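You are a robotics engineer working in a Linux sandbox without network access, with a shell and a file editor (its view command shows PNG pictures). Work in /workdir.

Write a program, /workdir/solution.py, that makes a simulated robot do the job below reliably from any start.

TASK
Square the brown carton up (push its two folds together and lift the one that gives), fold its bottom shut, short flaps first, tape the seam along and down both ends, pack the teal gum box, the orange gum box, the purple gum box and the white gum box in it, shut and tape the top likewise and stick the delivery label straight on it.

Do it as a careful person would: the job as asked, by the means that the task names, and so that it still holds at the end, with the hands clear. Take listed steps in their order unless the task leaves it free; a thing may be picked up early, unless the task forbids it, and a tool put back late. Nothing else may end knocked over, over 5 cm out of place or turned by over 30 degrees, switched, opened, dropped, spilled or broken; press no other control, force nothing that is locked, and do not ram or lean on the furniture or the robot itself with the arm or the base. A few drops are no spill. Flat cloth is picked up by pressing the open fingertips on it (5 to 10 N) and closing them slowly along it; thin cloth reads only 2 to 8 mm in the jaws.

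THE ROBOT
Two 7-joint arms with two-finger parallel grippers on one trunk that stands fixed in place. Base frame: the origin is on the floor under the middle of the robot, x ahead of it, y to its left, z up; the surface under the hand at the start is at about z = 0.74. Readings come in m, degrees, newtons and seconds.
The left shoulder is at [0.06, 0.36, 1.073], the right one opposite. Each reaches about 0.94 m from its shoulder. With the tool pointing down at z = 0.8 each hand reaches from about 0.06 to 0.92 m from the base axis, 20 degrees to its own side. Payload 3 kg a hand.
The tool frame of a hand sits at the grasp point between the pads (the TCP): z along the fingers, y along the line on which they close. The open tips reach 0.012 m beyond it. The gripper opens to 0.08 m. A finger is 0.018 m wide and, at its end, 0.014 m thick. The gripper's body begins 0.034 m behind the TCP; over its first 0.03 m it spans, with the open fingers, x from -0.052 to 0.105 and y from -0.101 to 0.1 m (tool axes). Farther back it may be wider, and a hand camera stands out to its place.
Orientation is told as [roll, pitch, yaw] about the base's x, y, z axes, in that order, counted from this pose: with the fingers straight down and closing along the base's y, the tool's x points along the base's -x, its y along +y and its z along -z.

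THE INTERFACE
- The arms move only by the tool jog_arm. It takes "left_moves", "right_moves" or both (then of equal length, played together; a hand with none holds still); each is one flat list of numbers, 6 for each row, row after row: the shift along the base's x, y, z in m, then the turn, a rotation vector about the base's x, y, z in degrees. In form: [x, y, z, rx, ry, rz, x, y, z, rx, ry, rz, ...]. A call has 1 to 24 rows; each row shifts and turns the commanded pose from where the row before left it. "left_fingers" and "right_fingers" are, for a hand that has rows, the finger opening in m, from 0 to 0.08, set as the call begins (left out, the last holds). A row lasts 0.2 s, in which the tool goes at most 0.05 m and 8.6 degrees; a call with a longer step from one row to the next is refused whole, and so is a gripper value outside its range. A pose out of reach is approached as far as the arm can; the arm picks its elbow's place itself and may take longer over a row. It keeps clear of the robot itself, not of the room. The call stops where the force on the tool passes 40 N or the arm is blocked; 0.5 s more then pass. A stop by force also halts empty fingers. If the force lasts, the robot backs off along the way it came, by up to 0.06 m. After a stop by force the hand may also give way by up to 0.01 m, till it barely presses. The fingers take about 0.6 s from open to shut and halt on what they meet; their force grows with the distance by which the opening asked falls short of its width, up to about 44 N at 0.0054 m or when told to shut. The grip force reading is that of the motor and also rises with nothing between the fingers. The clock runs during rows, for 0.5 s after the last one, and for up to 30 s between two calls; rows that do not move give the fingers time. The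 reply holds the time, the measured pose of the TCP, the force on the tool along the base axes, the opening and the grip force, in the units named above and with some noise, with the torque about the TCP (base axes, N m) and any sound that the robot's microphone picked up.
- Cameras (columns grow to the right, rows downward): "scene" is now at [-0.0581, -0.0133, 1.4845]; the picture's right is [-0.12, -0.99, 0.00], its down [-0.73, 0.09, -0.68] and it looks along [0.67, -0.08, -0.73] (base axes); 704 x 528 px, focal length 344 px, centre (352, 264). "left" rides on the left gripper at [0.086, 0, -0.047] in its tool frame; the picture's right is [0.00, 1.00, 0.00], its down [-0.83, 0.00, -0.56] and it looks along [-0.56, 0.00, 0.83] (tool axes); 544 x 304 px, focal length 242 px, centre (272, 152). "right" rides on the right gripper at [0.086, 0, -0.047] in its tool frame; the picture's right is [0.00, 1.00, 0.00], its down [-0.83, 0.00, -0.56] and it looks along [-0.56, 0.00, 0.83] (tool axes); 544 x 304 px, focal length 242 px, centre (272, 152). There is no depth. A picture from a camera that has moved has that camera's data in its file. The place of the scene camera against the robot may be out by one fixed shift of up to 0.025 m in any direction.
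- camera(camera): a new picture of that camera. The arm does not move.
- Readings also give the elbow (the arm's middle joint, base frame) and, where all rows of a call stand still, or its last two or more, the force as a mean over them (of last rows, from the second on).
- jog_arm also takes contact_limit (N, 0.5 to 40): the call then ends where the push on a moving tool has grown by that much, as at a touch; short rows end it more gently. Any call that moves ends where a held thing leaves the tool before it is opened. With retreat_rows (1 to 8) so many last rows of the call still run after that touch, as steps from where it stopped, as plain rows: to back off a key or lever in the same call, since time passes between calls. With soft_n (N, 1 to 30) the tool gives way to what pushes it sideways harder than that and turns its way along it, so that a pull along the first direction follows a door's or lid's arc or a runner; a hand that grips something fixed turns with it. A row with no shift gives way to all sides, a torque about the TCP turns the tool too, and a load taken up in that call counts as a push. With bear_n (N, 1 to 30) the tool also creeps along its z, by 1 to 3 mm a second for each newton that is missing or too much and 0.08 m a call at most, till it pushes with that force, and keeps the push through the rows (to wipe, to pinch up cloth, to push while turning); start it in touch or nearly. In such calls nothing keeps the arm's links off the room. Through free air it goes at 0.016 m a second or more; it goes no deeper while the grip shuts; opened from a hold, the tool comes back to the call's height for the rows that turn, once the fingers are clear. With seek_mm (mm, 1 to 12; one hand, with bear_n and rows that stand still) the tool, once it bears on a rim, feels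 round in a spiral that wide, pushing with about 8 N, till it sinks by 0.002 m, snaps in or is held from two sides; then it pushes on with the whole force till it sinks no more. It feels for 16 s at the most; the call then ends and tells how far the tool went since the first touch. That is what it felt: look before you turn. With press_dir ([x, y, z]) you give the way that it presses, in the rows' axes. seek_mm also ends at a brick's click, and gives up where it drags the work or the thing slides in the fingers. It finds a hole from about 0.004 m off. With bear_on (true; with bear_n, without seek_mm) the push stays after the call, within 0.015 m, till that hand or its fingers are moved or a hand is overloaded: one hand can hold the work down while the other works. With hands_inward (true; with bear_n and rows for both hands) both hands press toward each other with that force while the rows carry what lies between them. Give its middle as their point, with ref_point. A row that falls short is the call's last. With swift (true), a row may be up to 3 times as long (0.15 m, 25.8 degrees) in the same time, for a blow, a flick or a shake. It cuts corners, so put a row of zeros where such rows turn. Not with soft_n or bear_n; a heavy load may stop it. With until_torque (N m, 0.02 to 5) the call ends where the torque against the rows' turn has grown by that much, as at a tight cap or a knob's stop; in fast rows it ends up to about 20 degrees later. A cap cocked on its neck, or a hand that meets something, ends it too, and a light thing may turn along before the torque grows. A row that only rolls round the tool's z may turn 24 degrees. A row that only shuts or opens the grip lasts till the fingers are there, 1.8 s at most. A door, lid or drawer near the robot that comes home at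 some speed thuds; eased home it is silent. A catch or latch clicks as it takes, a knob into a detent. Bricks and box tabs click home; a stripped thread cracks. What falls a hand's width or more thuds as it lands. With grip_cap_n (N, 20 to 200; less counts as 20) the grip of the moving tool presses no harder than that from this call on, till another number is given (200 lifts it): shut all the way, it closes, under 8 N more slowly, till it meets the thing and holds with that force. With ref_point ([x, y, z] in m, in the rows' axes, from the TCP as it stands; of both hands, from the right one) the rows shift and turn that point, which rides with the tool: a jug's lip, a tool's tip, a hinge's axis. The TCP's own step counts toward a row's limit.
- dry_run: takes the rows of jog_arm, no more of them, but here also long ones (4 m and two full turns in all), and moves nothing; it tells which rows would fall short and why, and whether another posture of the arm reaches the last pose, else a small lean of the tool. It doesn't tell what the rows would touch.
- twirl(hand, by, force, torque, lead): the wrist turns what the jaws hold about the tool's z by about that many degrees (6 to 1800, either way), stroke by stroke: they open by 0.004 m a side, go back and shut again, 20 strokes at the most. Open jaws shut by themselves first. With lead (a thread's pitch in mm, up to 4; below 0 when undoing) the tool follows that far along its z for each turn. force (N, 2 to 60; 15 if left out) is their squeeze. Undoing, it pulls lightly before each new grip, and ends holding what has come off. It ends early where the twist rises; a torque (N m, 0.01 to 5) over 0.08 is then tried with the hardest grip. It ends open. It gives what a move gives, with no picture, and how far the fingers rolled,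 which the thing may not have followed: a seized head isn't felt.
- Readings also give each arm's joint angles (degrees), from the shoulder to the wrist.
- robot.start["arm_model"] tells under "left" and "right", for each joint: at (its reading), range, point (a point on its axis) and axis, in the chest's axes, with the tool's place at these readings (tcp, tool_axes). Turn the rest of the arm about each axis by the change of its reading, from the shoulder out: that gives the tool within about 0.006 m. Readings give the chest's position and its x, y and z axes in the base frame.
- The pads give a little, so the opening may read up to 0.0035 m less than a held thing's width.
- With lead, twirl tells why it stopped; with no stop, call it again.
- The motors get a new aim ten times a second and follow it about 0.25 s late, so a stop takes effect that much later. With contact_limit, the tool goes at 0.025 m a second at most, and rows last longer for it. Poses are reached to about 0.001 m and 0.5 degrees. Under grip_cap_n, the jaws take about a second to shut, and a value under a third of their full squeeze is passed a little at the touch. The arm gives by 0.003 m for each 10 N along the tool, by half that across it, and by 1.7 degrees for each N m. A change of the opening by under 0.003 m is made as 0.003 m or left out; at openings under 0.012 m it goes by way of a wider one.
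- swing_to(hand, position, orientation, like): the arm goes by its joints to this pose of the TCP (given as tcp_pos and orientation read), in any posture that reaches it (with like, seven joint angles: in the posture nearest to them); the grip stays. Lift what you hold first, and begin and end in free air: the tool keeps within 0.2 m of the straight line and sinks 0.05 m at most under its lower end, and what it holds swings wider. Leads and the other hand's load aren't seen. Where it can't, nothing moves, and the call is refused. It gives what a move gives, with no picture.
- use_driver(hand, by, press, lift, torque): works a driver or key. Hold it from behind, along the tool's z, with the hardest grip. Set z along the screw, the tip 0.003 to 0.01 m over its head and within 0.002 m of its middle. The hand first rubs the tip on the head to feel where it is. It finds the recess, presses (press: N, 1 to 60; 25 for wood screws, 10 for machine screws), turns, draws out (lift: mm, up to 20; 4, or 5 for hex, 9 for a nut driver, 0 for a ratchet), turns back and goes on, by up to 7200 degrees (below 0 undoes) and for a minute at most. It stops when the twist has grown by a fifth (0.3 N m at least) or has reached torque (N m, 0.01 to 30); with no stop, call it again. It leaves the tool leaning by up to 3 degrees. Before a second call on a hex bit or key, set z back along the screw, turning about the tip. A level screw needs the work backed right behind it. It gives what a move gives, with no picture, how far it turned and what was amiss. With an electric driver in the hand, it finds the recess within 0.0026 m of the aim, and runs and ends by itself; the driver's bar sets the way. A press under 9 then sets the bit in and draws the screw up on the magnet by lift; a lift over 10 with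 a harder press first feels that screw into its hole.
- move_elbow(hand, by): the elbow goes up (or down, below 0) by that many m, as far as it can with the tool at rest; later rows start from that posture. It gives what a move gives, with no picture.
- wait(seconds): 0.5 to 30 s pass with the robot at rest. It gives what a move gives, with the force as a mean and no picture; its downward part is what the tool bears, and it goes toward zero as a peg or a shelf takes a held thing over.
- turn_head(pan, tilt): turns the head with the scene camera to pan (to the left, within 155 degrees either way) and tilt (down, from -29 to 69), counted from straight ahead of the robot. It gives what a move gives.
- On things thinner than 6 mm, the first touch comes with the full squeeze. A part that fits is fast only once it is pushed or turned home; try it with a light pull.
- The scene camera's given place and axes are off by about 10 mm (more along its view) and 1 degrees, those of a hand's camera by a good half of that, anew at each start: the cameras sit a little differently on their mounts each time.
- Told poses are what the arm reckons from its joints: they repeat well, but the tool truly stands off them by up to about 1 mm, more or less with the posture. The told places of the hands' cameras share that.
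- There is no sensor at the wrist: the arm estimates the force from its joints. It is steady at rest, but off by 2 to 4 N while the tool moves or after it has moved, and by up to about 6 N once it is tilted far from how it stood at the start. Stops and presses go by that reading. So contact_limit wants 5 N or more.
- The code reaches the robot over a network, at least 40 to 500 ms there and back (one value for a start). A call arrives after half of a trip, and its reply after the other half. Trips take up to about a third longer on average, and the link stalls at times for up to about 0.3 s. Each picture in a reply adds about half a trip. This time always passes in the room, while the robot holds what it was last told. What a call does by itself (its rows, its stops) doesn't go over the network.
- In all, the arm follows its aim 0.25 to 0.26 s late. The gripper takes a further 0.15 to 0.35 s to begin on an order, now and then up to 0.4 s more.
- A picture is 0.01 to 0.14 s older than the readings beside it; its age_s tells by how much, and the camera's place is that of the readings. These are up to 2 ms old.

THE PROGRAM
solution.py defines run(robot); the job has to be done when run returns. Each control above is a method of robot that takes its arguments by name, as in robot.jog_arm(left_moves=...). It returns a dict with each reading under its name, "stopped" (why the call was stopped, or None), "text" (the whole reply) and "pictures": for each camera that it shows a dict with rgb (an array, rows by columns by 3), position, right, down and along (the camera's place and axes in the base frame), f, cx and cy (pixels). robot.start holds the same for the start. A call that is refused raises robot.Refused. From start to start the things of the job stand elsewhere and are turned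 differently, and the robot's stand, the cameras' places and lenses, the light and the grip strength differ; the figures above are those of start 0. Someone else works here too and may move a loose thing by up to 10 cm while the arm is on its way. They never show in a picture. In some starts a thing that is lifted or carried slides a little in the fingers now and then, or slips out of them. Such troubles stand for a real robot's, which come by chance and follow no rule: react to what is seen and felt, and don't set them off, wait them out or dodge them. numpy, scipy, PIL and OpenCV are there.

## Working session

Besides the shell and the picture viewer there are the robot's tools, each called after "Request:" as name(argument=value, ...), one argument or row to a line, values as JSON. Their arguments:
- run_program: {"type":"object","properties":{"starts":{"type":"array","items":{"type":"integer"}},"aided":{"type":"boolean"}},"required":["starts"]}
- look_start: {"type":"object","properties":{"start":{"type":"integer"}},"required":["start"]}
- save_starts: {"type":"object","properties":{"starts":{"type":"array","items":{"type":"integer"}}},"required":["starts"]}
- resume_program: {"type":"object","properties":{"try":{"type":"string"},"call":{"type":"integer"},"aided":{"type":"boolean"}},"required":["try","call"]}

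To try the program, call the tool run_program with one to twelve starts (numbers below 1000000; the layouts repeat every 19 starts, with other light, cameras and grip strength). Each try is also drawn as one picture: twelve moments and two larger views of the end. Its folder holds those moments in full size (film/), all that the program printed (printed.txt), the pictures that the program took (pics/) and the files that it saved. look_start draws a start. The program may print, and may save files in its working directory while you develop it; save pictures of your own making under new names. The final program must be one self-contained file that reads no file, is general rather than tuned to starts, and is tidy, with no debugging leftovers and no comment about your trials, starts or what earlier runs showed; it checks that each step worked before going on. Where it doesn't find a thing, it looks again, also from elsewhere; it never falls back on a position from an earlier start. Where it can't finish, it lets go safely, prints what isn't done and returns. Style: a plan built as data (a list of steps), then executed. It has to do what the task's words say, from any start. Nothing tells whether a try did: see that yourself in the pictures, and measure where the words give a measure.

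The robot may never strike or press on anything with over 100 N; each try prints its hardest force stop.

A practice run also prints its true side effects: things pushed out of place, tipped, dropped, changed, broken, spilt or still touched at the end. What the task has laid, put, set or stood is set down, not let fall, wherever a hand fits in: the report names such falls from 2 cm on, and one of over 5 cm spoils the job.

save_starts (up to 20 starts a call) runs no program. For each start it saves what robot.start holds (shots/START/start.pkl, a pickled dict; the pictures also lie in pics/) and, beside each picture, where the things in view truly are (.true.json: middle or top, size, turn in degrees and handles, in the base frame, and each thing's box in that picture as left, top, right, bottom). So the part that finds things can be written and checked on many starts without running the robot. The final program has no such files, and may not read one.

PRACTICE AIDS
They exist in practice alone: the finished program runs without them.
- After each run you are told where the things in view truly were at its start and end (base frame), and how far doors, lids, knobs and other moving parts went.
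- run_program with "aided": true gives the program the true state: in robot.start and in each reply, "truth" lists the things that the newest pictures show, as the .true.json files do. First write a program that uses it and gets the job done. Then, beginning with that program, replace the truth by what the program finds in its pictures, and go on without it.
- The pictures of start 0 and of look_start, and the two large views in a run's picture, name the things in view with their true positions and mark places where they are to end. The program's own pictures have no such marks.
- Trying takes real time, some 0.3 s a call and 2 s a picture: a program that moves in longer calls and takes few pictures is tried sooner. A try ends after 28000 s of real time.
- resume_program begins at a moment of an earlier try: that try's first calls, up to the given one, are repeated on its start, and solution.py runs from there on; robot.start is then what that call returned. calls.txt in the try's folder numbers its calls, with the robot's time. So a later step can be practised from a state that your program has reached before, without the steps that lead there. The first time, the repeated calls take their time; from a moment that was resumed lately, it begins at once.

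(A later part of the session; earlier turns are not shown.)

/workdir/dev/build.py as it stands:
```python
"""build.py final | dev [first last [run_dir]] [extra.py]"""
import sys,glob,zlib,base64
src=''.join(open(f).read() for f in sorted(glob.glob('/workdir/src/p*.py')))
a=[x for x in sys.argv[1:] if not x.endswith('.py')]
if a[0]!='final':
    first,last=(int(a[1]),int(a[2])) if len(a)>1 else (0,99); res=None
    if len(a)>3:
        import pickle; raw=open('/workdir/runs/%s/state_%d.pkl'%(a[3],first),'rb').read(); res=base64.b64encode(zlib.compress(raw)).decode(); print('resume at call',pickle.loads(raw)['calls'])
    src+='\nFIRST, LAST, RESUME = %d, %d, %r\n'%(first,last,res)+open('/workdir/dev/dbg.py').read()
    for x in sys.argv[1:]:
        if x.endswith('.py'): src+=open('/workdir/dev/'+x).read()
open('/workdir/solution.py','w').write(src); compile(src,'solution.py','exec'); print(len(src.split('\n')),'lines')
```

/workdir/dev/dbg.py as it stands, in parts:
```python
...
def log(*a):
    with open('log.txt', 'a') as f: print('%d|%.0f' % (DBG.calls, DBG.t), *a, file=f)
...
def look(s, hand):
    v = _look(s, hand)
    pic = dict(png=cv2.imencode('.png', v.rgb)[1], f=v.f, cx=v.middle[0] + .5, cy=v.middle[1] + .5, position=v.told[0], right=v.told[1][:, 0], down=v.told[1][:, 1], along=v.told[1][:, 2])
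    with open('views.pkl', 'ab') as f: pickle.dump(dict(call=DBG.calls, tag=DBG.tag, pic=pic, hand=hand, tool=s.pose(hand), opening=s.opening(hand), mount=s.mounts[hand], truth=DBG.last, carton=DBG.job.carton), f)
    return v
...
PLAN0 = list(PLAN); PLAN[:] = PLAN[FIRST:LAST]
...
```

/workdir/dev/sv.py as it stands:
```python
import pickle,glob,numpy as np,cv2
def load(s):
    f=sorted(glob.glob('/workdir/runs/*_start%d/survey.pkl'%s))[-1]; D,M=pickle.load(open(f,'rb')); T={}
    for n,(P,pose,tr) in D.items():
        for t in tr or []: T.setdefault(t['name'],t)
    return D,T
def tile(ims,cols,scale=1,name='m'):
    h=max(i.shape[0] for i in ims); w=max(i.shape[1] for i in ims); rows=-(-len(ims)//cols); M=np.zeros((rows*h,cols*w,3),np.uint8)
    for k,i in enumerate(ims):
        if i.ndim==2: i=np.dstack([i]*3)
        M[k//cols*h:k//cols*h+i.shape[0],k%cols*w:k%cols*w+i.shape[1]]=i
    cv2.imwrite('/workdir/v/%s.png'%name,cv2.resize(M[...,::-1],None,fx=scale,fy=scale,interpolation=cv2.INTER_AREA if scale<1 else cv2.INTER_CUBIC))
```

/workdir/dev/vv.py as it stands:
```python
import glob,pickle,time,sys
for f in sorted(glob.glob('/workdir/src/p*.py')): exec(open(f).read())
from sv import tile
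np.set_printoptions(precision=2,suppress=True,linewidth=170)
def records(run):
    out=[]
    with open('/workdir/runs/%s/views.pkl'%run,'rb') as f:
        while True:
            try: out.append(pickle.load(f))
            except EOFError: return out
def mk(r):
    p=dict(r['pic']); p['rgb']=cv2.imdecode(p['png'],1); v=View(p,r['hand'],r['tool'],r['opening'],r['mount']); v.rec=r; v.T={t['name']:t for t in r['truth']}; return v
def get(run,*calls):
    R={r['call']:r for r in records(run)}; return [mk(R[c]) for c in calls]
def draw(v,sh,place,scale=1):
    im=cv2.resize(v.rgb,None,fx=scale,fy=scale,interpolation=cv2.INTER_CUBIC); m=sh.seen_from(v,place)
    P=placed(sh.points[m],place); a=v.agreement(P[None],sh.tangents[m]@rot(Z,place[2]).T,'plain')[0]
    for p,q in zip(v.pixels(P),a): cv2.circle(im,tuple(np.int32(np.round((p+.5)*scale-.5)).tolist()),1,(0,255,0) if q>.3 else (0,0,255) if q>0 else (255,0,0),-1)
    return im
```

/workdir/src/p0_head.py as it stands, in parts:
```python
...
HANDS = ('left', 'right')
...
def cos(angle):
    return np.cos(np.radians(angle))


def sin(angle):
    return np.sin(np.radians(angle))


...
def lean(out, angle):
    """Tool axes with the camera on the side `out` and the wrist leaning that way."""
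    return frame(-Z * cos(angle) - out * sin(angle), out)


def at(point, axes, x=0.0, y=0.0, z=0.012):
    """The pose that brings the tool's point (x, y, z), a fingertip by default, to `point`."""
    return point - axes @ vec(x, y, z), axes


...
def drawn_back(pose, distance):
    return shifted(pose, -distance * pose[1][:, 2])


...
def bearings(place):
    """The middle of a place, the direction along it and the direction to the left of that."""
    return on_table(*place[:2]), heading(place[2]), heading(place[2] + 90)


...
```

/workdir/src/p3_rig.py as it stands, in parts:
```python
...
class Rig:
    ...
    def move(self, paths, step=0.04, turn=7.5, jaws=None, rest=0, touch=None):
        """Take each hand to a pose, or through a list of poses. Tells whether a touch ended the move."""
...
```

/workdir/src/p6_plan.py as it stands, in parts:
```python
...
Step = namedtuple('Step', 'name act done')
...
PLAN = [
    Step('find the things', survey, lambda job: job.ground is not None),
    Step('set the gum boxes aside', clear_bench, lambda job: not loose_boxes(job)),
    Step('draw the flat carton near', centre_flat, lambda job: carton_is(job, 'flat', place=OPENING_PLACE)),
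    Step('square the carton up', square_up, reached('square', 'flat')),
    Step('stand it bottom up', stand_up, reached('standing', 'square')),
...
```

```bash
cd /workdir/dev; ./S 048 130
```

```text
18:25:58
## 048_start0
155|348 DROP 0 6
178|381 DROP lies None carton [524.   3.   4.]
202|433 TROUBLE the tape gun is not to be seen
225|475 TROUBLE the tape gun is not to be seen
248|517 TROUBLE the tape gun is not to be seen
271|560 TROUBLE the tape gun is not to be seen
294|604 TROUBLE the tape gun is not to be seen
317|648 TROUBLE the tape gun is not to be seen
340|691 TROUBLE the tape gun is not to be seen
363|733 TROUBLE the tape gun is not to be seen
386|774 TROUBLE the tape gun is not to be seen
388|774 END cpu 164
## 048_start1
156|334 DROP 0 2
174|355    moved red tape gun [-65. 307.  -2.] -> [0.587,-0.066,0.767] 3.0 176
181|362 DROP lies (array([ 0.5,-0.1, 5. ]),True) carton [523.  36.   7.]
188|375    seek tape gun [539,-53,5] err [-4.2 33.7  1.8] tilt 176 SCAN True
203|401    seek tape gun [540,-72,2] err [-2.9 15.2 -0.9] tilt 176 SCAN True
218|428    seek tape gun [538,-76,1] err [-4.8 10.5 -2.1] tilt 176 SCAN True
235|457    seek tape gun [555,-119,346] err [ 12.2 -31.9 -16.8] tilt 176 SCAN True
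251|484    seek tape gun [551,-182,341] err [  8.4 -94.7 -21.8] tilt 176 SCAN True
253|488    moved red tape gun [   1. -147.    0.] -> [0.588,-0.213,0.767] -20.0 176
274|543    moved red tape gun [-41. -67.   2.] -> [0.547,-0.28,0.769] -60.0 0
276|546    seek tape gun [510,-251,300] err [ 1.9 -1.   0.2] tilt 0 SCAN 
287|567 TROUBLE the tape gun is not back in its place
295|578    seek tape gun [607,-373,339] err [  98.4 -123.1   38.7] tilt 0 SCAN 
297|578 DROP recentre
308|600 DROP recovered
310|604    moved red tape gun [107. -93.   0.] -> [0.654,-0.373,0.769] -21.0 0
314|614 DROP 1 4
338|644 DROP lies None carton [531.  -0.   5.]
362|698 TROUBLE the tape gun is not to be seen
385|741 TROUBLE the tape gun is not to be seen
408|782 TROUBLE the tape gun is not to be seen
431|822 TROUBLE the tape gun is not to be seen
454|863 TROUBLE the tape gun is not to be seen
477|905 TROUBLE the tape gun is not to be seen
500|947 TROUBLE the tape gun is not to be seen
523|989 TROUBLE the tape gun is not to be seen
546|1030 TROUBLE the tape gun is not to be seen
548|1030 END cpu 183
## 048_start10
23|59   stop: stopped in row 7 (left hand): the force on the tool changed by as much as was asked; the c
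65|143   stop: stopped in row 7 (right hand): the force on the tool changed by as much as was asked; the 
156|357 DROP 0 6
179|390 DROP lies (array([   0.8,  -0. ,-160.9]),False) carton [527.   0.   5.]
189|408    seek tape gun [778,-46,-161] err [206.5 544.2  28.1] tilt 0 SCAN 
204|437    seek tape gun [772,-61,-160] err [200.8 529.8  29.3] tilt 0 SCAN 
220|466    seek tape gun [768,-75,-159] err [196.4 515.8  29.9] tilt 0 SCAN 
236|496    seek tape gun [766,-80,-159] err [193.9 510.6  30.4] tilt 0 SCAN 
238|498    moved red tape gun [113. 468.   0.] -> [0.732,-0.111,0.769] -158.0 0
253|535    seek tape gun [577,-593,351] err [-189.7 -515.6  -30.6] tilt 0 SCAN 
255|535 DROP recovered
257|540    moved red tape gun [-110. -470.    0.] -> [0.622,-0.581,0.769] -9.0 0
261|551 DROP 1 2
262|552 TROUBLE stopped in row 6 (right hand): the held thing left the tool
275|571    moved red tape gun [-91.  97.   0.] -> [0.531,-0.484,0.769] -32.0 0
285|583 DROP lies (array([  0.5, -0.5,328. ]),False) carton [527.   0.   5.]
292|597    seek tape gun [485,-477,328] err [ 1.6 -1.2  0.1] tilt 0 SCAN 
309|630    seek tape gun [577,-591,351] err [  94.2 -115.5   23. ] tilt 0 SCAN 
311|630 DROP recovered
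313|635    moved red tape gun [ 91. -96.   0.] -> [0.622,-0.58,0.769] -9.0 0
317|645 DROP 2 3
340|677 DROP lies (array([  0.6, -0.1,352.7]),True) carton [509.  69.  22.]
347|691    seek tape gun [623,-68,353] err [ 48.5 523.    1.8] tilt 0 SCAN True
363|721    seek tape gun [623,-68,342] err [ 48.  523.5  -9.2] tilt 0 SCAN True
380|752    seek tape gun [590,-110,330] err [ 15.4 481.5 -20.6] tilt 0 SCAN True
382|755    moved red tape gun [ -1. 435.  -2.] -> [0.621,-0.145,0.767] -32.0 176
404|816    moved red tape gun [ -74. -138.    2.] -> [0.547,-0.283,0.769] -59.0 0
406|820    seek tape gun [509,-255,301] err [ 1.  -1.1  0.4] tilt 0 SCAN 
413|834 TROUBLE stopped in row 6 (right hand): the held thing left the tool
423|850    seek tape gun [504,-350,317] err [ -3.7 -95.5  16.2] tilt 0 SCAN 
425|854    moved red tape gun [  1. -82.   0.] -> [0.548,-0.365,0.769] -43.0 0
440|886    seek tape gun [576,-593,351] err [  73.9 -244.7   34.1] tilt 0 SCAN 
442|886 DROP recentre
453|910 DROP recovered
455|914    moved red tape gun [  73. -216.    0.] -> [0.621,-0.581,0.769] -9.0 0
459|926 DROP 3 2
485|960 DROP lies None carton [531.  -1.   5.]
509|1011 TROUBLE the tape gun is not to be seen
532|1052 TROUBLE the tape gun is not to be seen
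555|1097 TROUBLE the tape gun is not to be seen
578|1137 TROUBLE the tape gun is not to be seen
601|1182 TROUBLE the tape gun is not to be seen
624|1222 TROUBLE the tape gun is not to be seen
647|1264 TROUBLE the tape gun is not to be seen
670|1307 TROUBLE the tape gun is not to be seen
693|1347 TROUBLE the tape gun is not to be seen
695|1347 END cpu 160
## 048_start11
34|71    seek tape gun [680,-509,341] err [ 2.1 -0.4  0. ] tilt 0 SCAN 
72|149   stop: stopped in row 7 (left hand): the force on the tool changed by as much as was asked; the c
174|368 DROP 0 6
197|398 DROP lies (array([   0.8,  -0. ,-164.2]),False) carton [529.   1.   4.]
215|431    seek tape gun [841,-38,-164] err [163.4 470.6  34.7] tilt 0 SCAN 
230|457    seek tape gun [818,-109,-161] err [140.6 399.5  38.1] tilt 0 SCAN 
245|482    seek tape gun [781,-174,-155] err [103.2 335.   44.3] tilt 0 SCAN 
247|484    moved red tape gun [ 20. 296.   0.] -> [0.746,-0.21,0.769] -155.0 0
266|524    moved red tape gun [ -18. -298.    0.] -> [0.728,-0.508,0.769] -19.0 0
276|544    seek tape gun [681,-511,341] err [ 2.  -0.1  0.2] tilt 0 SCAN 
278|544 DROP recovered
284|558 DROP 1 5
296|575    moved red tape gun [ 13. 225.  -2.] -> [0.741,-0.283,0.767] -145.0 176
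308|589 DROP lies (array([   0.8,  -0.3,-143.3]),True) carton [529.   1.   4.]
315|600    seek tape gun [789,-272,-143] err [ 21.9 -30.    2.1] tilt 176 SCAN True
330|631    moved red tape gun [-223.  -12.    0.] -> [0.518,-0.295,0.767] -60.0 176
332|634    seek tape gun [511,-248,301] err [31.8 17.3  1.1] tilt 176 SCAN True
356|693    moved red tape gun [30. 14.  2.] -> [0.548,-0.281,0.769] -60.0 0
358|697    seek tape gun [511,-251,300] err [ 2.1  0.3 -0.4] tilt 0 SCAN 
379|736    moved red tape gun [ 180. -226.    0.] -> [0.728,-0.507,0.769] -19.0 0
389|756    seek tape gun [682,-510,341] err [ 2.3 -0.5  0.4] tilt 0 SCAN 
391|756 DROP recovered
397|770 DROP 2 5
421|801 DROP lies None carton [528.   1.   4.]
445|849 TROUBLE the tape gun is not to be seen
468|889 TROUBLE the tape gun is not to be seen
491|930 TROUBLE the tape gun is not to be seen
514|970 TROUBLE the tape gun is not to be seen
537|1010 TROUBLE the tape gun is not to be seen
560|1049 TROUBLE the tape gun is not to be seen
583|1089 TROUBLE the tape gun is not to be seen
606|1129 TROUBLE the tape gun is not to be seen
629|1168 TROUBLE the tape gun is not to be seen
631|1168 END cpu 220
## 048_start13
156|315 DROP 0 3
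179|341 DROP lies None carton [519.   0.   6.]
203|389 TROUBLE the tape gun is not to be seen
226|427 TROUBLE the tape gun is not to be seen
249|464 TROUBLE the tape gun is not to be seen
272|502 TROUBLE the tape gun is not to be seen
295|540 TROUBLE the tape gun is not to be seen
318|578 TROUBLE the tape gun is not to be seen
341|617 TROUBLE the tape gun is not to be seen
364|657 TROUBLE the tape gun is not to be seen
387|694 TROUBLE the tape gun is not to be seen
389|694 END cpu 167
## 048_start14
18|51   stop: stopped in row 12 (left hand): the force on the tool changed by as much as was asked; the 
18|51 TROUBLE the fingers met something on the way down
26|68    moved purple gum box [-58. -29.   0.] -> [0.614,0.24,0.758] 67.0 0
32|81    seek purple gum box [611,240,-23] err [-3.5 -0.2 -0.4] tilt 0 SCAN 
32|81 TROUBLE the purple gum box was not where it should be
113|256   stop: stopped in row 5 (right hand): the force on the tool passed its limit at 40 N (the reading
113|256 TROUBLE stopped in row 5 (right hand): the force on the tool passed its limit at 40 N (the readings are from after the sto
157|484    sight square 0.16  flat 0.14 [484.8,-56.1,-89.8] square* 0.28  flat* 0.24 [727.1,120.0,-98.3] square 0.20  flat 0.15 [4
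180|663    sight square 0.14  flat 0.14 [484.7,-55.8,-89.5] square* 0.28  flat* 0.23 [726.9,120.2,-98.4] square 0.20  flat 0.16 [4
203|837    sight square 0.15  flat 0.14 [485.1,-55.7,-89.8] square* 0.28  flat* 0.23 [727.0,119.9,-98.4] square 0.22  flat 0.15 [4
226|1006    sight square 0.15  flat 0.14 [463.8,-56.5,-90.7] square* 0.28  flat* 0.23 [633.9,108.6,87.9] square 0.20  flat 0.15 [4
249|1186    sight square 0.16  flat 0.14 [484.9,-55.8,-89.9] square* 0.28  flat* 0.23 [726.7,120.8,-98.7] square 0.20  flat 0.15 [
249|1186 END cpu 735
## 048_start4
21|52 TROUBLE stopped in row 13 (left hand): the held thing left the tool
29|68    moved orange gum box [-205.  366.    0.] -> [0.471,0.571,0.758] -176.0 0
52|110 TROUBLE the orange gum box is not to be seen
78|157 TROUBLE the orange gum box is not to be seen
104|203 TROUBLE the orange gum box is not to be seen
130|251 TROUBLE the orange gum box is not to be seen
156|297 TROUBLE the orange gum box is not to be seen
156|297 END cpu 80
## 048_start9
18|43   stop: stopped in row 12 (left hand): the force on the tool changed by as much as was asked; the 
18|43 TROUBLE the fingers met something on the way down
25|57    moved teal gum box [-42.  31.   0.] -> [0.649,0.164,0.758] -77.0 0
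31|67    seek teal gum box [648,163,13] err [-0.8 -1.1  0.1] tilt 0 SCAN 
31|67 TROUBLE the teal gum box was not where it should be
185|386 DROP 0 3
190|395    sight bottom shut 0.07 [497.1,2.6,-12.0] bottom shut* 0.60 [514.9,141.1,-116.9]
208|418 DROP lies (array([  0.7, -0. ,303.6]),True) carton [ 515.  141. -117.]
215|430    seek tape gun [676,-10,307] err [ 50.6 397.2  43.3] tilt 0 SCAN True
217|433    moved red tape gun [ 15. 337.  -2.] -> [0.687,-0.056,0.767] -56.0 176
241|492    seek tape gun [510,-251,300] err [-136.  -221.5   -4.1] tilt 176 SCAN 
243|495    moved red tape gun [-139. -223.    2.] -> [0.548,-0.279,0.769] -60.0 0
258|524    seek tape gun [627,-410,354] err [ 117.3 -160.6  -35.8] tilt 0 SCAN 
260|524 DROP recentre
261|531   ! right hand out of reach,approached as far as the arm can: row 23 (row 23: the arm is stretched; short by 0.009 m and 2
261|531 TROUBLE a pose is out of reach
262|532   ! right hand out of reach,approached as far as the arm can: row 1 (row 1: the arm is stretched; short by 0.009 m and 0.0
262|532 TROUBLE a pose is out of reach
263|533   ! right hand out of reach,approached as far as the arm can: row 1 (row 1: the arm is stretched; short by 0.007 m and 0.0
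268|542    sight bottom taped 0.11  bottom shut 0.08 [498.8,9.9,-7.5] bottom taped* 0.48  bottom shut* 0.60 [514.9,141.3,-116.8]
269|558   ! right hand out of reach,approached as far as the arm can: row 23 (row 23: the arm is stretched; short by 0.008 m and 2
269|558 TROUBLE a pose is out of reach
270|559   ! right hand out of reach,approached as far as the arm can: row 1 (row 1: the arm is stretched; short by 0.004 m and 0.0
275|567    sight bottom taped 0.10  bottom shut 0.08 [504.0,54.2,4.3] bottom taped* 0.48  bottom shut* 0.60 [514.9,141.4,-116.6]
276|585   ! right hand out of reach,approached as far as the arm can: row 23 (row 23: the arm is stretched; short by 0.008 m and 2
276|585 TROUBLE a pose is out of reach
277|586   ! right hand out of reach,approached as far as the arm can: row 1 (row 1: the arm is stretched; short by 0.006 m and 0.0
282|594    sight bottom taped 0.11  bottom shut 0.08 [503.8,53.5,4.7] bottom taped* 0.48  bottom shut* 0.60 [514.9,141.1,-116.7]
283|612   ! right hand out of reach,approached as far as the arm can: row 23 (row 23: the arm is stretched; short by 0.008 m and 2
283|612 TROUBLE a pose is out of reach
284|612   ! right hand out of reach,approached as far as the arm can: row 1 (row 1: the arm is stretched; short by 0.006 m and 0.0
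290|622    sight bottom taped 0.11  bottom shut 0.08 [506.6,51.6,6.1] bottom taped* 0.48  bottom shut* 0.59 [514.9,141.4,63.3]
291|640   ! right hand out of reach,approached as far as the arm can: row 23 (row 23: the arm is stretched; short by 0.008 m and 2
291|640 TROUBLE a pose is out of reach
292|641   ! right hand out of reach,approached as far as the arm can: row 1 (row 1: the arm is stretched; short by 0.005 m and 0.0
297|649    sight bottom taped 0.11  bottom shut 0.08 [503.6,54.7,4.1] bottom taped* 0.49  bottom shut* 0.60 [514.9,141.2,63.2]
298|665   ! right hand out of reach,approached as far as the arm can: row 23 (row 23: the arm is stretched; short by 0.008 m and 2
298|665 TROUBLE a pose is out of reach
299|667   ! right hand out of reach,approached as far as the arm can: row 1 (row 1: the arm is stretched; short by 0.008 m and 0.0
304|675    sight bottom taped 0.11  bottom shut 0.11 [522.6,51.9,14.8] bottom taped* 0.49  bottom shut* 0.60 [515.0,141.2,-116.7]
305|692   ! right hand out of reach,approached as far as the arm can: row 23 (row 23: the arm is stretched; short by 0.008 m and 2
305|692 TROUBLE a pose is out of reach
306|694   ! right hand out of reach,approached as far as the arm can: row 1 (row 1: the arm is stretched; short by 0.006 m and 0.0
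312|704    sight bottom taped 0.11  bottom shut 0.08 [505.0,53.5,4.4] bottom taped* 0.49  bottom shut* 0.60 [515.0,141.2,-116.6]
312|704 END cpu 104
```

```bash
cd /workdir/dev; cat > g8.py <<'E'
exec(open('vv.py').read())
ims=[]
for run in ('048_start0','048_start1','048_start10','048_start11','048_start13'):
    R=records(run)[-14:]; R=[r for r in R if r['hand']=='right']
    T={}
    for r in R: T.update({t['name']:t for t in r['truth']})
    print(run,T.get('red tape gun'))
    ims+=[mk(R[i]).rgb for i in (0,2,6)]
tile(ims,3,.75)
E
python3 g8.py
```

```text
048_start0 None
048_start1 {'name': 'red tape gun', 'centre': [0.787, -0.099, 0.789], 'size': [0.307, 0.125, 0.058], 'yaw': -118.0, 'tilt': 90, 'foot_top_z': [0.676, 0.903], 'handles': [[0.831, -0.016, 0.772]]}
048_start10 {'name': 'red tape gun', 'centre': [0.46, -0.238, 0.789], 'size': [0.307, 0.125, 0.058], 'yaw': -31.0, 'tilt': 90, 'foot_top_z': [0.676, 0.903], 'handles': [[0.379, -0.189, 0.772]]}
048_start11 {'name': 'red tape gun', 'centre': [0.677, -0.227, 0.827], 'size': [0.307, 0.125, 0.058], 'yaw': 177.0, 'tilt': 90, 'foot_top_z': [0.671, 0.983], 'handles': [[0.726, -0.23, 0.908]]}
048_start13 {'name': 'red tape gun', 'centre': [0.649, -0.015, 0.789], 'size': [0.307, 0.125, 0.058], 'yaw': -87.0, 'tilt': 90, 'foot_top_z': [0.676, 0.903], 'handles': [[0.644, 0.079, 0.772]]}
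```

View /workdir/v/m.png

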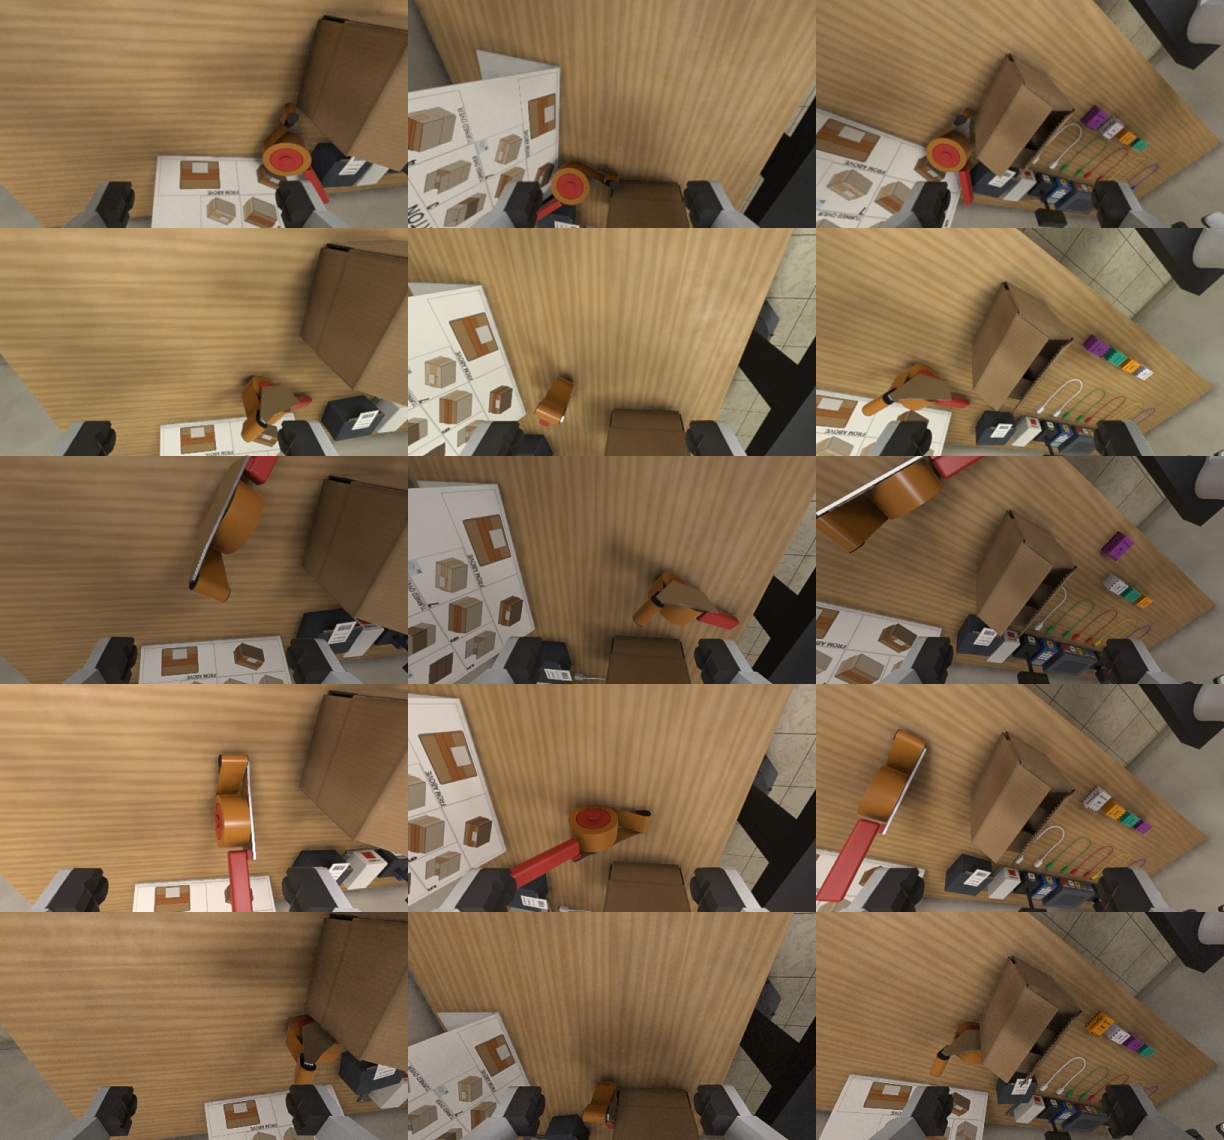

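```bash
cd /workdir/runs; for d in 04[3-8]_*; do grep -n "left the tool" $d/log.txt | grep stop: >/dev/null; grep -E "TROUBLE.*(left the tool|left the fingers)" $d/log.txt | while read l; do c=${l%%|*}; step=$(awk -F'|' -v c=$c '$1<=c && /==/{s=$0} END{print s}' $d/log.txt | cut -d= -f3); echo "$d c$c [$step] $(echo $l | grep -oE '(left|right) hand')  $(grep -E "^$c " $d/trace.txt | grep -oE "\| $(echo $l | grep -oE '(left|right) hand' | cut -c1) \[[^]]*\]") -> $(awk -F'|' -v c=$c '$1>c && /moved/{print; exit}' $d/log.txt | cut -c10-110)"; done; done
```

```text
044_start4 c105 [ 21 gun test] right hand  | r [654, -469, 867] ->   moved red tape gun [ -9. -10.   0.] -> [0.686, -0.455, 0.769] 9.0 0
044_start9 c62 [ 1 set the gum boxes aside] left hand  | l [792, 189, 892] ->  moved white gum box [-6.  3.  0.] -> [0.786, 0.192, 0.758] 114.0 0
044_start9 c77 [ 1 set the gum boxes aside] left hand  | l [544, 264, 907] ->  moved white gum box [-216.   65.    0.] -> [0.57, 0.257, 0.758] 39.0 0
045_start0 c164 [ 8 tape the bottom] right hand  | r [562, -546, 828] ->   moved red tape gun [ -65. -197.    0.] -> [0.598, -0.737, 0.769] -34.0 0
045_start4 c80 [ 1 set the gum boxes aside] left hand  | l [459, 290, 876] ->   moved purple gum box [-2. 18.  0.] -> [0.455, 0.307, 0.758] -174.0 0
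045_start5 c55 [ 1 set the gum boxes aside] left hand  | l [694, 181, 875] ->   moved purple gum box [-2. 17.  0.] -> [0.458, 0.307, 0.758] 8.0 0
045_start5 c438 [ 19 tape the top] right hand  | r [502, -473, 838] ->   moved red tape gun [-92. -18.   0.] -> [0.566, -0.471, 0.769] 14.0 0
045_start6 c162 [ 8 tape the bottom] right hand  | r [551, -312, 961] ->   moved red tape gun [-91. 179.   0.] -> [0.567, -0.33, 0.769] -34.0 0
045_start7 c49 [ 1 set the gum boxes aside] left hand  | l [506, 226, 876] ->  moved teal gum box [-56. 204.   0.] -> [0.515, 0.194, 0.758] 53.0 0
045_start7 c246 [ 8 tape the bottom] right hand  | r [575, -560, 826] ->   moved red tape gun [-12. -10.   0.] -> [0.653, -0.559, 0.769] -8.0 0
045_start7 c518 [ 19 tape the top] right hand  | r [565, -569, 828] ->    moved red tape gun [1. 4. 0.] -> [0.656, -0.556, 0.769] -11.0 0
045_start9 c228 [ 8 tape the bottom] right hand  | r [700, -224, 1066] -> 
046_start3 c20 [ 23 gun test] right hand  | r [539, -435, 826] -> 
048_start10 c262 [ 23 drop test] right hand  | r [500, -423, 913] ->   moved red tape gun [-91.  97.   0.] -> [0.531, -0.484, 0.769] -32.0 0
048_start10 c413 [ 23 drop test] right hand  | r [539, -413, 820] ->   moved red tape gun [  1. -82.   0.] -> [0.548, -0.365, 0.769] -43.0 0
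048_start4 c21 [ 1 set the gum boxes aside] left hand  | l [460, 590, 876] -> moved orange gum box [-205.  366.    0.] -> [0.471, 0.571, 0.758] -176.0 0
```

```bash
cd /workdir/runs; sed -n 1,400p 048_start14/trace.txt | awk '$1>=104 && $1<=117' | cut -c1-170; grep -A3 "== 3" 048_start14/log.txt | cut -c1-200; grep -B3 "== 3" 048_start14/log.txt | cut -c1-250; echo; awk '$1>=104 && $1<=117' 048_start9/trace.txt | head -0;  grep "== 3" 048_start*/log.txt
```

```text
104 238 jog | l [426, 141, 1118] F[-1, 2, -4] T[-0.3, 0.2, -0.0] w80.0 g0 j6=67 | r [426, -142, 1118] F[2, 0, 0] T[0.1, 0.4, 0.1] w80.0 g0 j6=66
105 240 swi | l [426, 141, 1118] F[0, 1, -2] T[-0.1, 0.2, -0.0] w80.0 g0 j6=67 | r [427, -142, 1118] F[2, -1, 1] T[0.0, 0.2, -0.1] w80.0 g0 j6=67
108 245 jog | l [470, 120, 901] F[2, 0, -2] T[-0.3, 0.3, -0.1] w49.9 g0 j6=27 | r [476, -248, 900] F[2, 0, 1] T[0.0, 0.1, -0.1] w49.9 g0 j6=30
109 246 jog | l [469, 119, 790] F[0, 0, -2] T[-0.2, 0.1, -0.0] w49.9 g0 j6=13 | r [476, -249, 790] F[1, 1, 3] T[-0.1, -0.0, -0.1] w49.9 g0 j6=21
110 249 jog | l [469, 119, 756] F[2, 0, -1] T[-0.0, 0.2, 0.1] w49.9 g0 j6=8 | r [477, -250, 758] F[1, 1, 2] T[0.1, 0.2, 0.0] w49.9 g0 j6=19
111 251 jog | l [470, 103, 756] F[-1, 13, -1] T[-0.1, 0.2, -0.4] w50.3 g2 j6=9 | r [477, -234, 759] F[2, -12, 0] T[-0.1, 0.0, -0.1] w49.9 g0 j6=18
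112 254 jog | l [470, 105, 756] F[-1, 19, 0] T[0.0, 0.1, -0.4] w50.3 g1 j6=9 | r [476, -229, 797] F[4, -19, 2] T[-0.2, 0.1, 0.1] w49.9 g0 j6=20
113 256 jog | l [470, 106, 755] F[1, 4, -2] T[-0.2, 0.4, 0.0] w49.9 g0 j6=9 | r [476, -218, 819] F[2, -4, 1] T[-0.1, -0.1, 0.0] w49.9 g0 j6=21
114 257 jog | l [470, 111, 785] F[1, 0, -4] T[0.1, 0.1, -0.0] w49.9 g0 j6=12 | r [476, -224, 849] F[2, 0, 0] T[-0.0, 0.3, -0.1] w49.9 g0 j6=24
115 261 jog | l [470, 111, 1040] F[0, 0, -2] T[-0.2, 0.0, -0.1] w49.9 g0 j6=48 | r [476, -224, 1041] F[2, 0, 0] T[-0.0, 0.1, 0.0] w49.9 g0 j6=50
116 265 jog | l [426, 148, 1118] F[0, 0, -3] T[-0.1, 0.0, 0.0] w80.0 g0 j6=67 | r [427, -140, 1118] F[1, 1, 0] T[-0.2, 0.1, 0.1] w80.0 g0 j6=66
117 267 jog | l [427, 142, 1117] F[2, 0, -3] T[-0.2, 0.2, -0.0] w80.0 g0 j6=66 | r [427, -140, 1118] F[1, 1, 1] T[-0.2, 0.1, 0.1] w80.0 g0 j6=66
107|240 == 3 square the carton up
107|240    sight square 0.10  flat 0.42 [471.9, -2.2, -88.9] | C[0.474, -0.002, 0.742] y-90.0 t0 bw=178
113|256   stop: stopped in row 5 (right hand): the force on the tool passed its limit at 40 N (the reading
113|256 TROUBLE stopped in row 5 (right hand): the force on the tool passed its limit at 40 N (the readings are from after the stop); the commanded pose is now the measured one
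88|201 == 2 draw the flat carton near
92|208    sight flat 0.45 [555.2, -104.7, -77.4] | C[0.556, -0.104, 0.742] y-78.0 t0 bw=178
107|240    sight flat 0.42 [471.9, -2.1, -88.9] | C[0.474, -0.002, 0.742] y-90.0 t0 bw=178
107|240 == 3 square the carton up

048_start0/log.txt:89|186 == 3 square the carton up
048_start1/log.txt:90|178 == 3 square the carton up
048_start10/log.txt:90|192 == 3 square the carton up
048_start11/log.txt:108|214 == 3 square the carton up
048_start13/log.txt:90|164 == 3 square the carton up
048_start14/log.txt:107|240 == 3 square the carton up
048_start9/log.txt:120|237 == 3 square the carton up
```

```bash
cd /workdir/runs; for d in 048_start0 048_start1 048_start10 048_start11 048_start13 048_start9 045_start2 045_start5; do c=$(grep "== 3" $d/log.txt | cut -d'|' -f1); echo $d $(grep -A1 "== 3" $d/log.txt | tail -1 | cut -c10-120); awk -v c=$c '$1>=c+3 && $1<=c+9' $d/trace.txt | sed -E 's/T\[[^]]*\] w[0-9.]* g[0-9]* //g' | cut -c1-130 | head -6; done
```

```text
048_start0 sight square 0.17 flat 0.43 [472.8, 1.4, -90.7] | C[0.474, 0.001, 0.742] y-91.0 t0 bw=178
92 194 jog | l [475, 123, 756] F[0, -1, 1] j6=10 | r [470, -245, 759] F[0, 1, 1] j6=18
93 196 jog | l [475, 107, 756] F[0, 12, 2] j6=10 | r [470, -230, 758] F[0, -11, 0] j6=17
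94 198 jog | l [475, 108, 756] F[0, 14, 1] j6=10 | r [471, -222, 797] F[0, -13, 2] j6=19
95 200 jog | l [475, 108, 756] F[0, 13, 0] j6=10 | r [472, -200, 835] F[1, -10, 5] j6=21
96 203 jog | l [475, 108, 757] F[0, 2, -5] j6=10 | r [472, -146, 873] F[0, -4, 6] j6=24
97 204 jog | l [474, 108, 758] F[-1, 3, -4] j6=11 | r [473, -122, 878] F[-1, -7, 14] j6=24
048_start1 sight square 0.13 flat 0.45 [475.4, -1.8, -90.8] | C[0.475, -0.001, 0.742] y-91.0 t0 bw=178
93 186 jog | l [477, 119, 756] F[2, 1, 2] j6=10 | r [472, -248, 759] F[2, 1, 1] j6=18
94 188 jog | l [478, 104, 756] F[0, 12, 3] j6=11 | r [473, -233, 759] F[2, -11, 1] j6=17
95 190 jog | l [478, 106, 756] F[1, 18, 2] j6=11 | r [473, -228, 797] F[4, -19, 3] j6=19
96 192 jog | l [478, 104, 755] F[2, 14, 0] j6=11 | r [474, -202, 836] F[2, -11, 7] j6=22
97 194 jog | l [478, 104, 757] F[2, 4, -1] j6=9 | r [474, -148, 873] F[2, -4, 6] j6=24
98 196 jog | l [478, 105, 757] F[2, 6, -1] j6=10 | r [475, -124, 878] F[0, -6, 16] j6=24
048_start10 sight square 0.12 flat 0.47 [478.8, -8.4, -89.8] | C[0.479, -0.006, 0.742] y-90.0 t0 bw=178
93 200 jog | l [478, 113, 755] F[-1, 0, 0] j6=10 | r [480, -255, 758] F[1, 0, 2] j6=19
94 202 jog | l [479, 97, 755] F[0, 12, 1] j6=10 | r [480, -240, 759] F[2, -12, 2] j6=18
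95 204 jog | l [478, 100, 754] F[0, 19, -2] j6=10 | r [480, -234, 797] F[1, -21, -1] j6=20
96 206 jog | l [478, 98, 754] F[-1, 14, -2] j6=10 | r [480, -210, 835] F[1, -13, 6] j6=23
97 209 jog | l [478, 98, 756] F[0, 3, -3] j6=7 | r [480, -155, 872] F[0, -6, 6] j6=25
98 210 jog | l [478, 98, 756] F[-1, 6, -2] j6=7 | r [481, -131, 878] F[-2, -10, 13] j6=25
048_start11 sight square 0.13 flat 0.45 [479.6, 0.7, -90.6] | C[0.479, 0.001, 0.742] y-91.0 t0 bw=178
111 222 jog | l [481, 122, 755] F[2, 0, -1] j6=10 | r [476, -245, 758] F[1, 0, 0] j6=20
112 224 jog | l [481, 106, 755] F[0, 12, 0] j6=10 | r [477, -231, 758] F[1, -12, 1] j6=19
113 226 jog | l [481, 107, 755] F[1, 14, -1] j6=10 | r [477, -223, 796] F[1, -15, 1] j6=21
114 228 jog | l [481, 107, 754] F[1, 13, -2] j6=10 | r [478, -200, 835] F[0, -12, 7] j6=23
115 230 jog | l [481, 107, 756] F[1, 5, -2] j6=10 | r [479, -147, 872] F[0, -4, 5] j6=25
116 232 jog | l [481, 108, 756] F[1, 6, -2] j6=10 | r [479, -122, 878] F[-3, -8, 16] j6=25
048_start13 sight square 0.12 flat 0.40 [475.6, -1.3, -88.9] | C[0.476, 0.0, 0.742] y-89.0 t0 bw=178
93 172 jog | l [473, 120, 755] F[0, 2, 1] j6=9 | r [481, -247, 758] F[2, 0, 0] j6=18
94 173 jog | l [474, 104, 755] F[0, 16, 0] j6=10 | r [480, -233, 758] F[3, -13, -1] j6=17
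95 176 jog | l [474, 105, 754] F[0, 17, -1] j6=9 | r [481, -225, 796] F[2, -17, 2] j6=20
96 177 jog | l [473, 105, 754] F[0, 17, -1] j6=9 | r [481, -203, 835] F[2, -12, 7] j6=22
97 180 jog | l [474, 105, 756] F[-1, 7, -1] j6=7 | r [479, -148, 872] F[3, -4, 6] j6=25
98 181 jog | l [474, 106, 757] F[-2, 9, -1] j6=7 | r [479, -124, 877] F[0, -8, 14] j6=25
048_start9 sight square 0.14 flat 0.45 [471.5, 0.8, -91.6] | C[0.472, 0.003, 0.742] y-92.0 t0 bw=178
123 244 jog | l [475, 122, 756] F[0, -1, 0] j6=10 | r [465, -246, 758] F[-2, 0, -1] j6=14
124 246 jog | l [475, 106, 755] F[1, 12, 0] j6=10 | r [466, -230, 759] F[0, -12, 0] j6=14
125 248 jog | l [475, 108, 754] F[1, 18, -2] j6=10 | r [466, -225, 796] F[-1, -19, 0] j6=17
126 250 jog | l [475, 106, 754] F[1, 14, -2] j6=10 | r [467, -200, 836] F[-1, -11, 5] j6=20
127 252 jog | l [475, 106, 756] F[1, 6, -2] j6=10 | r [468, -146, 872] F[-1, -3, 5] j6=23
128 254 jog | l [475, 107, 757] F[0, 7, -2] j6=11 | r [470, -122, 877] F[-4, -7, 14] j6=23
045_start2 sight square 0.16 flat 0.45 [471.2, -0.6, -89.7] | C[0.472, 0.0, 0.742] y-90.0 t0 bw=178
93 172 jog | l [471, 121, 754] F[-1, 1, 0] j6=11 | r [472, -247, 758] F[2, 0, 0] j6=18
94 173 jog | l [471, 106, 754] F[0, 12, 2] j6=11 | r [473, -232, 758] F[1, -11, 1] j6=17
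95 176 jog | l [471, 106, 754] F[0, 14, 3] j6=11 | r [473, -224, 797] F[1, -12, 0] j6=19
96 177 jog | l [471, 106, 754] F[0, 14, 2] j6=11 | r [474, -202, 835] F[3, -10, 6] j6=22
97 180 jog | l [471, 106, 755] F[1, 7, 1] j6=16 | r [473, -148, 872] F[0, -5, 6] j6=24
98 181 jog | l [471, 106, 755] F[1, 9, 1] j6=16 | r [474, -124, 877] F[-2, -9, 16] j6=24
045_start5 sight square 0.11 flat 0.43 [477.0, -3.6, -92.5] | C[0.477, -0.001, 0.742] y-93.0 t0 bw=178
121 246 jog | l [482, 118, 755] F[-2, 0, 5] j6=12 | r [465, -250, 759] F[0, -1, -1] j6=15
122 248 jog | l [482, 102, 755] F[0, 12, 5] j6=12 | r [466, -235, 758] F[-1, -13, -1] j6=15
123 251 jog | l [482, 103, 755] F[0, 15, 4] j6=12 | r [466, -227, 797] F[-1, -11, 2] j6=17
124 253 jog | l [482, 103, 755] F[0, 14, 4] j6=12 | r [468, -204, 836] F[-2, -10, 5] j6=20
125 255 jog | l [482, 103, 756] F[0, 5, 5] j6=18 | r [470, -151, 872] F[1, -3, 4] j6=23
126 257 jog | l [482, 103, 756] F[0, 6, 3] j6=18 | r [472, -127, 877] F[-5, -6, 13] j6=23
```

```bash
cd /workdir/runs; cat 048_start14/calls.txt | sed -n 111,114p | cut -c1-600; ls 048_start14 048_start14/film
```

```text
111 250.9 s jog_arm
112 253.7 s jog_arm
113 255.7 s jog_arm
114 257.4 s jog_arm
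048_start14:
calls.txt
film
film.png
log.txt
pics
printed.txt
solution.py
state_0.pkl
state_1.pkl
state_2.pkl
state_3.pkl
trace.txt
views.pkl

048_start14/film:
00_0s.png
01_61s.png
02_87s.png
03_128s.png
04_160s.png
05_225s.png
06_281s.png
07_457s.png
08_574s.png
09_895s.png
10_1065s.png
11_1187s.png
```

```bash
cd /workdir/dev; cat > x6.py <<'E'
def replay(job):
    rig = job.rig; job.tested = True
    middle, along, _ = bearings(job.carton)
    def right(x, z): return at(middle + along * x + Z * z, lean(along, 15), x=-0.009)
    def left(x, z, tilt=12): return at(middle + along * x + Z * z, lean(-along, tilt), x=-0.009)
    def arc(angle, bite, squeeze=0.002): return right(0.095 - squeeze + (0.125 - bite) * cos(angle), 0.0045 + (0.125 - bite) * sin(angle))
    rig.aim = {'left': left(-0.089, 0.0054), 'right': arc(20, .003, .003)}
    def show():
        r = rig.robot.camera(camera='scene'); 
        for t in r['truth']:
            if t['name'] in ('brown carton', 'brown carton left wall', 'brown carton right wall', 'brown carton back wall'): log('   ', t['name'][6:], t['centre'], t.get('yaw'), t.get('tilt'), t.get('now'))
    try: rig.move({'right': [arc(angle, 0.003, 0.003) for angle in (30, 40)]}, 0.008)
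    except Trouble as e: log('TROUBLE', e)
    show(); log(rig.reading['text'][:600])
    rig.look('left'); rig.look('right')
    for h in (0.03,):
        rig.move({hand: drawn_back(rig.aim[hand], 0.03) for hand in HANDS}, 0.01); show()
PLAN[:] = [Step('replay', replay, lambda job: hasattr(job, 'tested'))]; PLAN0.append(PLAN[-1])
E
python3 build.py dev 3 4 048_start14 x6.py
```

```text
resume at call 107
1684 lines
```

Request:
resume_program(
  try="048_start14",
  call=112,
  aided=true,
)

```text
start 14: the program ran to its end; ended at 260 s after 6 calls; force stops 0; side effects: gum carton right is still touched; gum carton back is still touched; gum carton left is still touched; picture: runs/049_start14/film.png
truly, at the start (base frame, m): brown carton middle [0.556, -0.104, 0.742], turned -78.0 degrees; teal gum box middle [0.56, 0.111, 0.758], turned -52.0 degrees; brown carton inside top [0.515, -0.112, 0.806], turned -78.0 degrees; orange gum box middle [0.69, 0.175, 0.758], turned 62.0 degrees; purple gum box middle [0.672, 0.269, 0.758], turned 65.0 degrees; white gum box middle [0.44, 0.262, 0.758], turned 14.0 degrees; delivery label middle [0.791, 0.141, 0.815], turned -92.0 degrees; brown carton back wall middle [0.582, -0.226, 0.75], turned to 178.0 degrees (shut 90.0, open 0.0); brown carton back top flap middle [0.66, -0.209, 0.75], turned to 0.0 degrees (shut 90.0, open 0.0); brown carton back bottom flap middle [0.504, -0.242, 0.75], turned to 0.0 degrees (shut 90.0, open 0.0); brown carton front top flap middle [0.634, -0.087, 0.742], turned to 0.0 degrees (shut 90.0, open 0.0); brown carton left wall middle [0.549, -0.072, 0.748], turned to 2.0 degrees (shut 90.0, open 0.0); brown carton left top flap middle [0.624, -0.056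, 0.748], turned to 0.0 degrees (shut 90.0, open 0.0); brown carton front bottom flap middle [0.478, -0.12, 0.742], turned to 0.0 degrees (shut 90.0, open 0.0); brown carton left bottom flap middle [0.475, -0.088, 0.748], turned to 0.0 degrees (shut 90.0, open 0.0); red tape gun middle [0.665, -0.417, 0.769], turned -4.0 degrees
truly, at the end (base frame, m): brown carton middle [0.474, -0.003, 0.772], turned -89.0 degrees; teal gum box middle [0.461, 0.391, 0.758], turned 180.0 degrees; brown carton inside top [0.432, -0.003, 0.836], turned -89.0 degrees; orange gum box middle [0.461, 0.29, 0.758], turned -1.0 degrees; purple gum box middle [0.462, 0.589, 0.758], turned 0.0 degrees; white gum box middle [0.461, 0.49, 0.758], turned 0.0 degrees; delivery label middle [0.791, 0.141, 0.815], turned -92.0 degrees; brown carton left wall middle [0.473, 0.044, 0.813], turned to 37.4 degrees (shut 90.0, open 0.0); brown carton right wall middle [0.476, -0.148, 0.812], turned to 37.4 degrees (shut 90.0, open 0.0); brown carton left bottom flap middle [0.397, 0.043, 0.813], turned to 0.0 degrees (shut 90.0, open 0.0); brown carton left top flap middle [0.55, 0.045, 0.813], turned to 0.0 degrees (shut 90.0, open 0.0); brown carton back wall middle [0.475, -0.101, 0.853], turned to 142.6 degrees (shut 90.0, open 0.0); brown carton right bottom flap middle [0.399, -0.149, 0.812], turned to 0.0 degrees (shut 90.0, open 0.0); brown carton right top flap middle [0.552, -0.147, 0.812], turned to -0.0 degrees (shut 90.0, open 0.0); brown carton back bottom flap middle [0.395, -0.102, 0.853], turned to 0.0 degrees (shut 90.0, open 0.0); brown carton front bottom flap middle [0.394, -0.004, 0.772], turned to 0.1 degrees (shut 90.0, open 0.0)
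truly, parts that move: brown carton back wall turns from 90 (shut) to 0 (open) degrees: 178 at the start, 138.8 to 178 on the way, 142.6 at the end; brown carton back top flap turns from 90 (shut) to 0 (open) degrees: 0 at the start, 0 to 0 on the way, 0 at the end; brown carton back bottom flap turns from 90 (shut) to 0 (open) degrees: 0 at the start, 0 to 0 on the way, 0 at the end; brown carton front top flap turns from 90 (shut) to 0 (open) degrees: 0 at the start, 0 to 0.1 on the way, 0.1 at the end; brown carton left wall turns from 90 (shut) to 0 (open) degrees: 2 at the start, 2 to 41.3 on the way, 37.4 at the end; brown carton left top flap turns from 90 (shut) to 0 (open) degrees: 0 at the start, 0 to 0 on the way, 0 at the end; brown carton front bottom flap turns from 90 (shut) to 0 (open) degrees: 0 at the start, 0 to 0.1 on the way, 0.1 at the end; brown carton left bottom flap turns from 90 (shut) to 0 (open) degrees: 0 at the start, 0 to 0 on the way, 0 at the end
The carton is packed, taped and labelled.
```

```bash
cd /workdir/runs; d=$(ls | tail -1); cut -c1-200 $d/log.txt | head -30; ls $d/pics
```

```text
107|0 == 23 replay
109|256     carton [0.474, -0.004, 0.742] -89.0 0 None
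109|256     carton left wall [0.473, 0.045, 0.786] None None 41.2
109|256     carton back wall [0.476, -0.098, 0.828] None None 138.8
109|256 time: 255.9
left_tcp_pos: [0.4696, 0.1039, 0.7551]
left_orientation: [-0.1, -11.6, -88.9]
left_contact_force: [0.1, 14.6, -2.6]
left_wrist_torque: [0.04, 0.36, -0.21]
left_opening: 0.0499
left_grasp_force: 0.6
left_joint angles: [28.3, 28.2, 6.6, 138.2, 41.9, 9.6, -96.0]
left_elbow: [0.251, 0.247, 1.313]
right_tcp_pos: [0.4764, -0.204, 0.835]
right_orientation: [0.0, -15.1, 90.9]
right_contact_force: [1.9, -11.0, 6.3]
right_wrist_torque: [0.07, -0.01, -0.09]
right_opening: 0.0499
right_grasp_force: 0.0
right_joint angles: [32.6, 10.9, -11.2, 147.3, 45.7, 23.0, -111.6]
right_elbow: [0.1859, -0.
113|260     carton [0.474, -0.003, 0.772] -89.0 1 None
113|260     carton left wall [0.473, 0.044, 0.813] None None 37.4
113|260     carton right wall [0.476, -0.148, 0.812] None None 37.4
113|260     carton back wall [0.475, -0.101, 0.853] None None 142.6
113|260 END cpu 0
113|260     teal gum box {'centre': [0.461, 0.391, 0.758], 'yaw': 180.0, 'tilt': 0, 'foot_top_z': [0.74, 0.776]}
113|260     orange gum box {'centre': [0.461, 0.29, 0.758], 'yaw': -1.0, 'tilt': 0, 'foot_top_z': [0.74, 0.776]}
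113|260     purple gum box {'centre': [0.462, 0.589, 0.758], 'yaw': 0.0, 'tilt': 0, 'foot_top_z': [0.74, 0.776]}
113|260     white gum box {'centre': [0.461, 0.49, 0.758], 'yaw': 0.0, 'tilt': 0, 'foot_top_z': [0.74, 0.776]}
143_scene.json
143_scene.png
144_left.json
144_left.png
145_right.json
145_right.png
147_scene.json
147_scene.png
```

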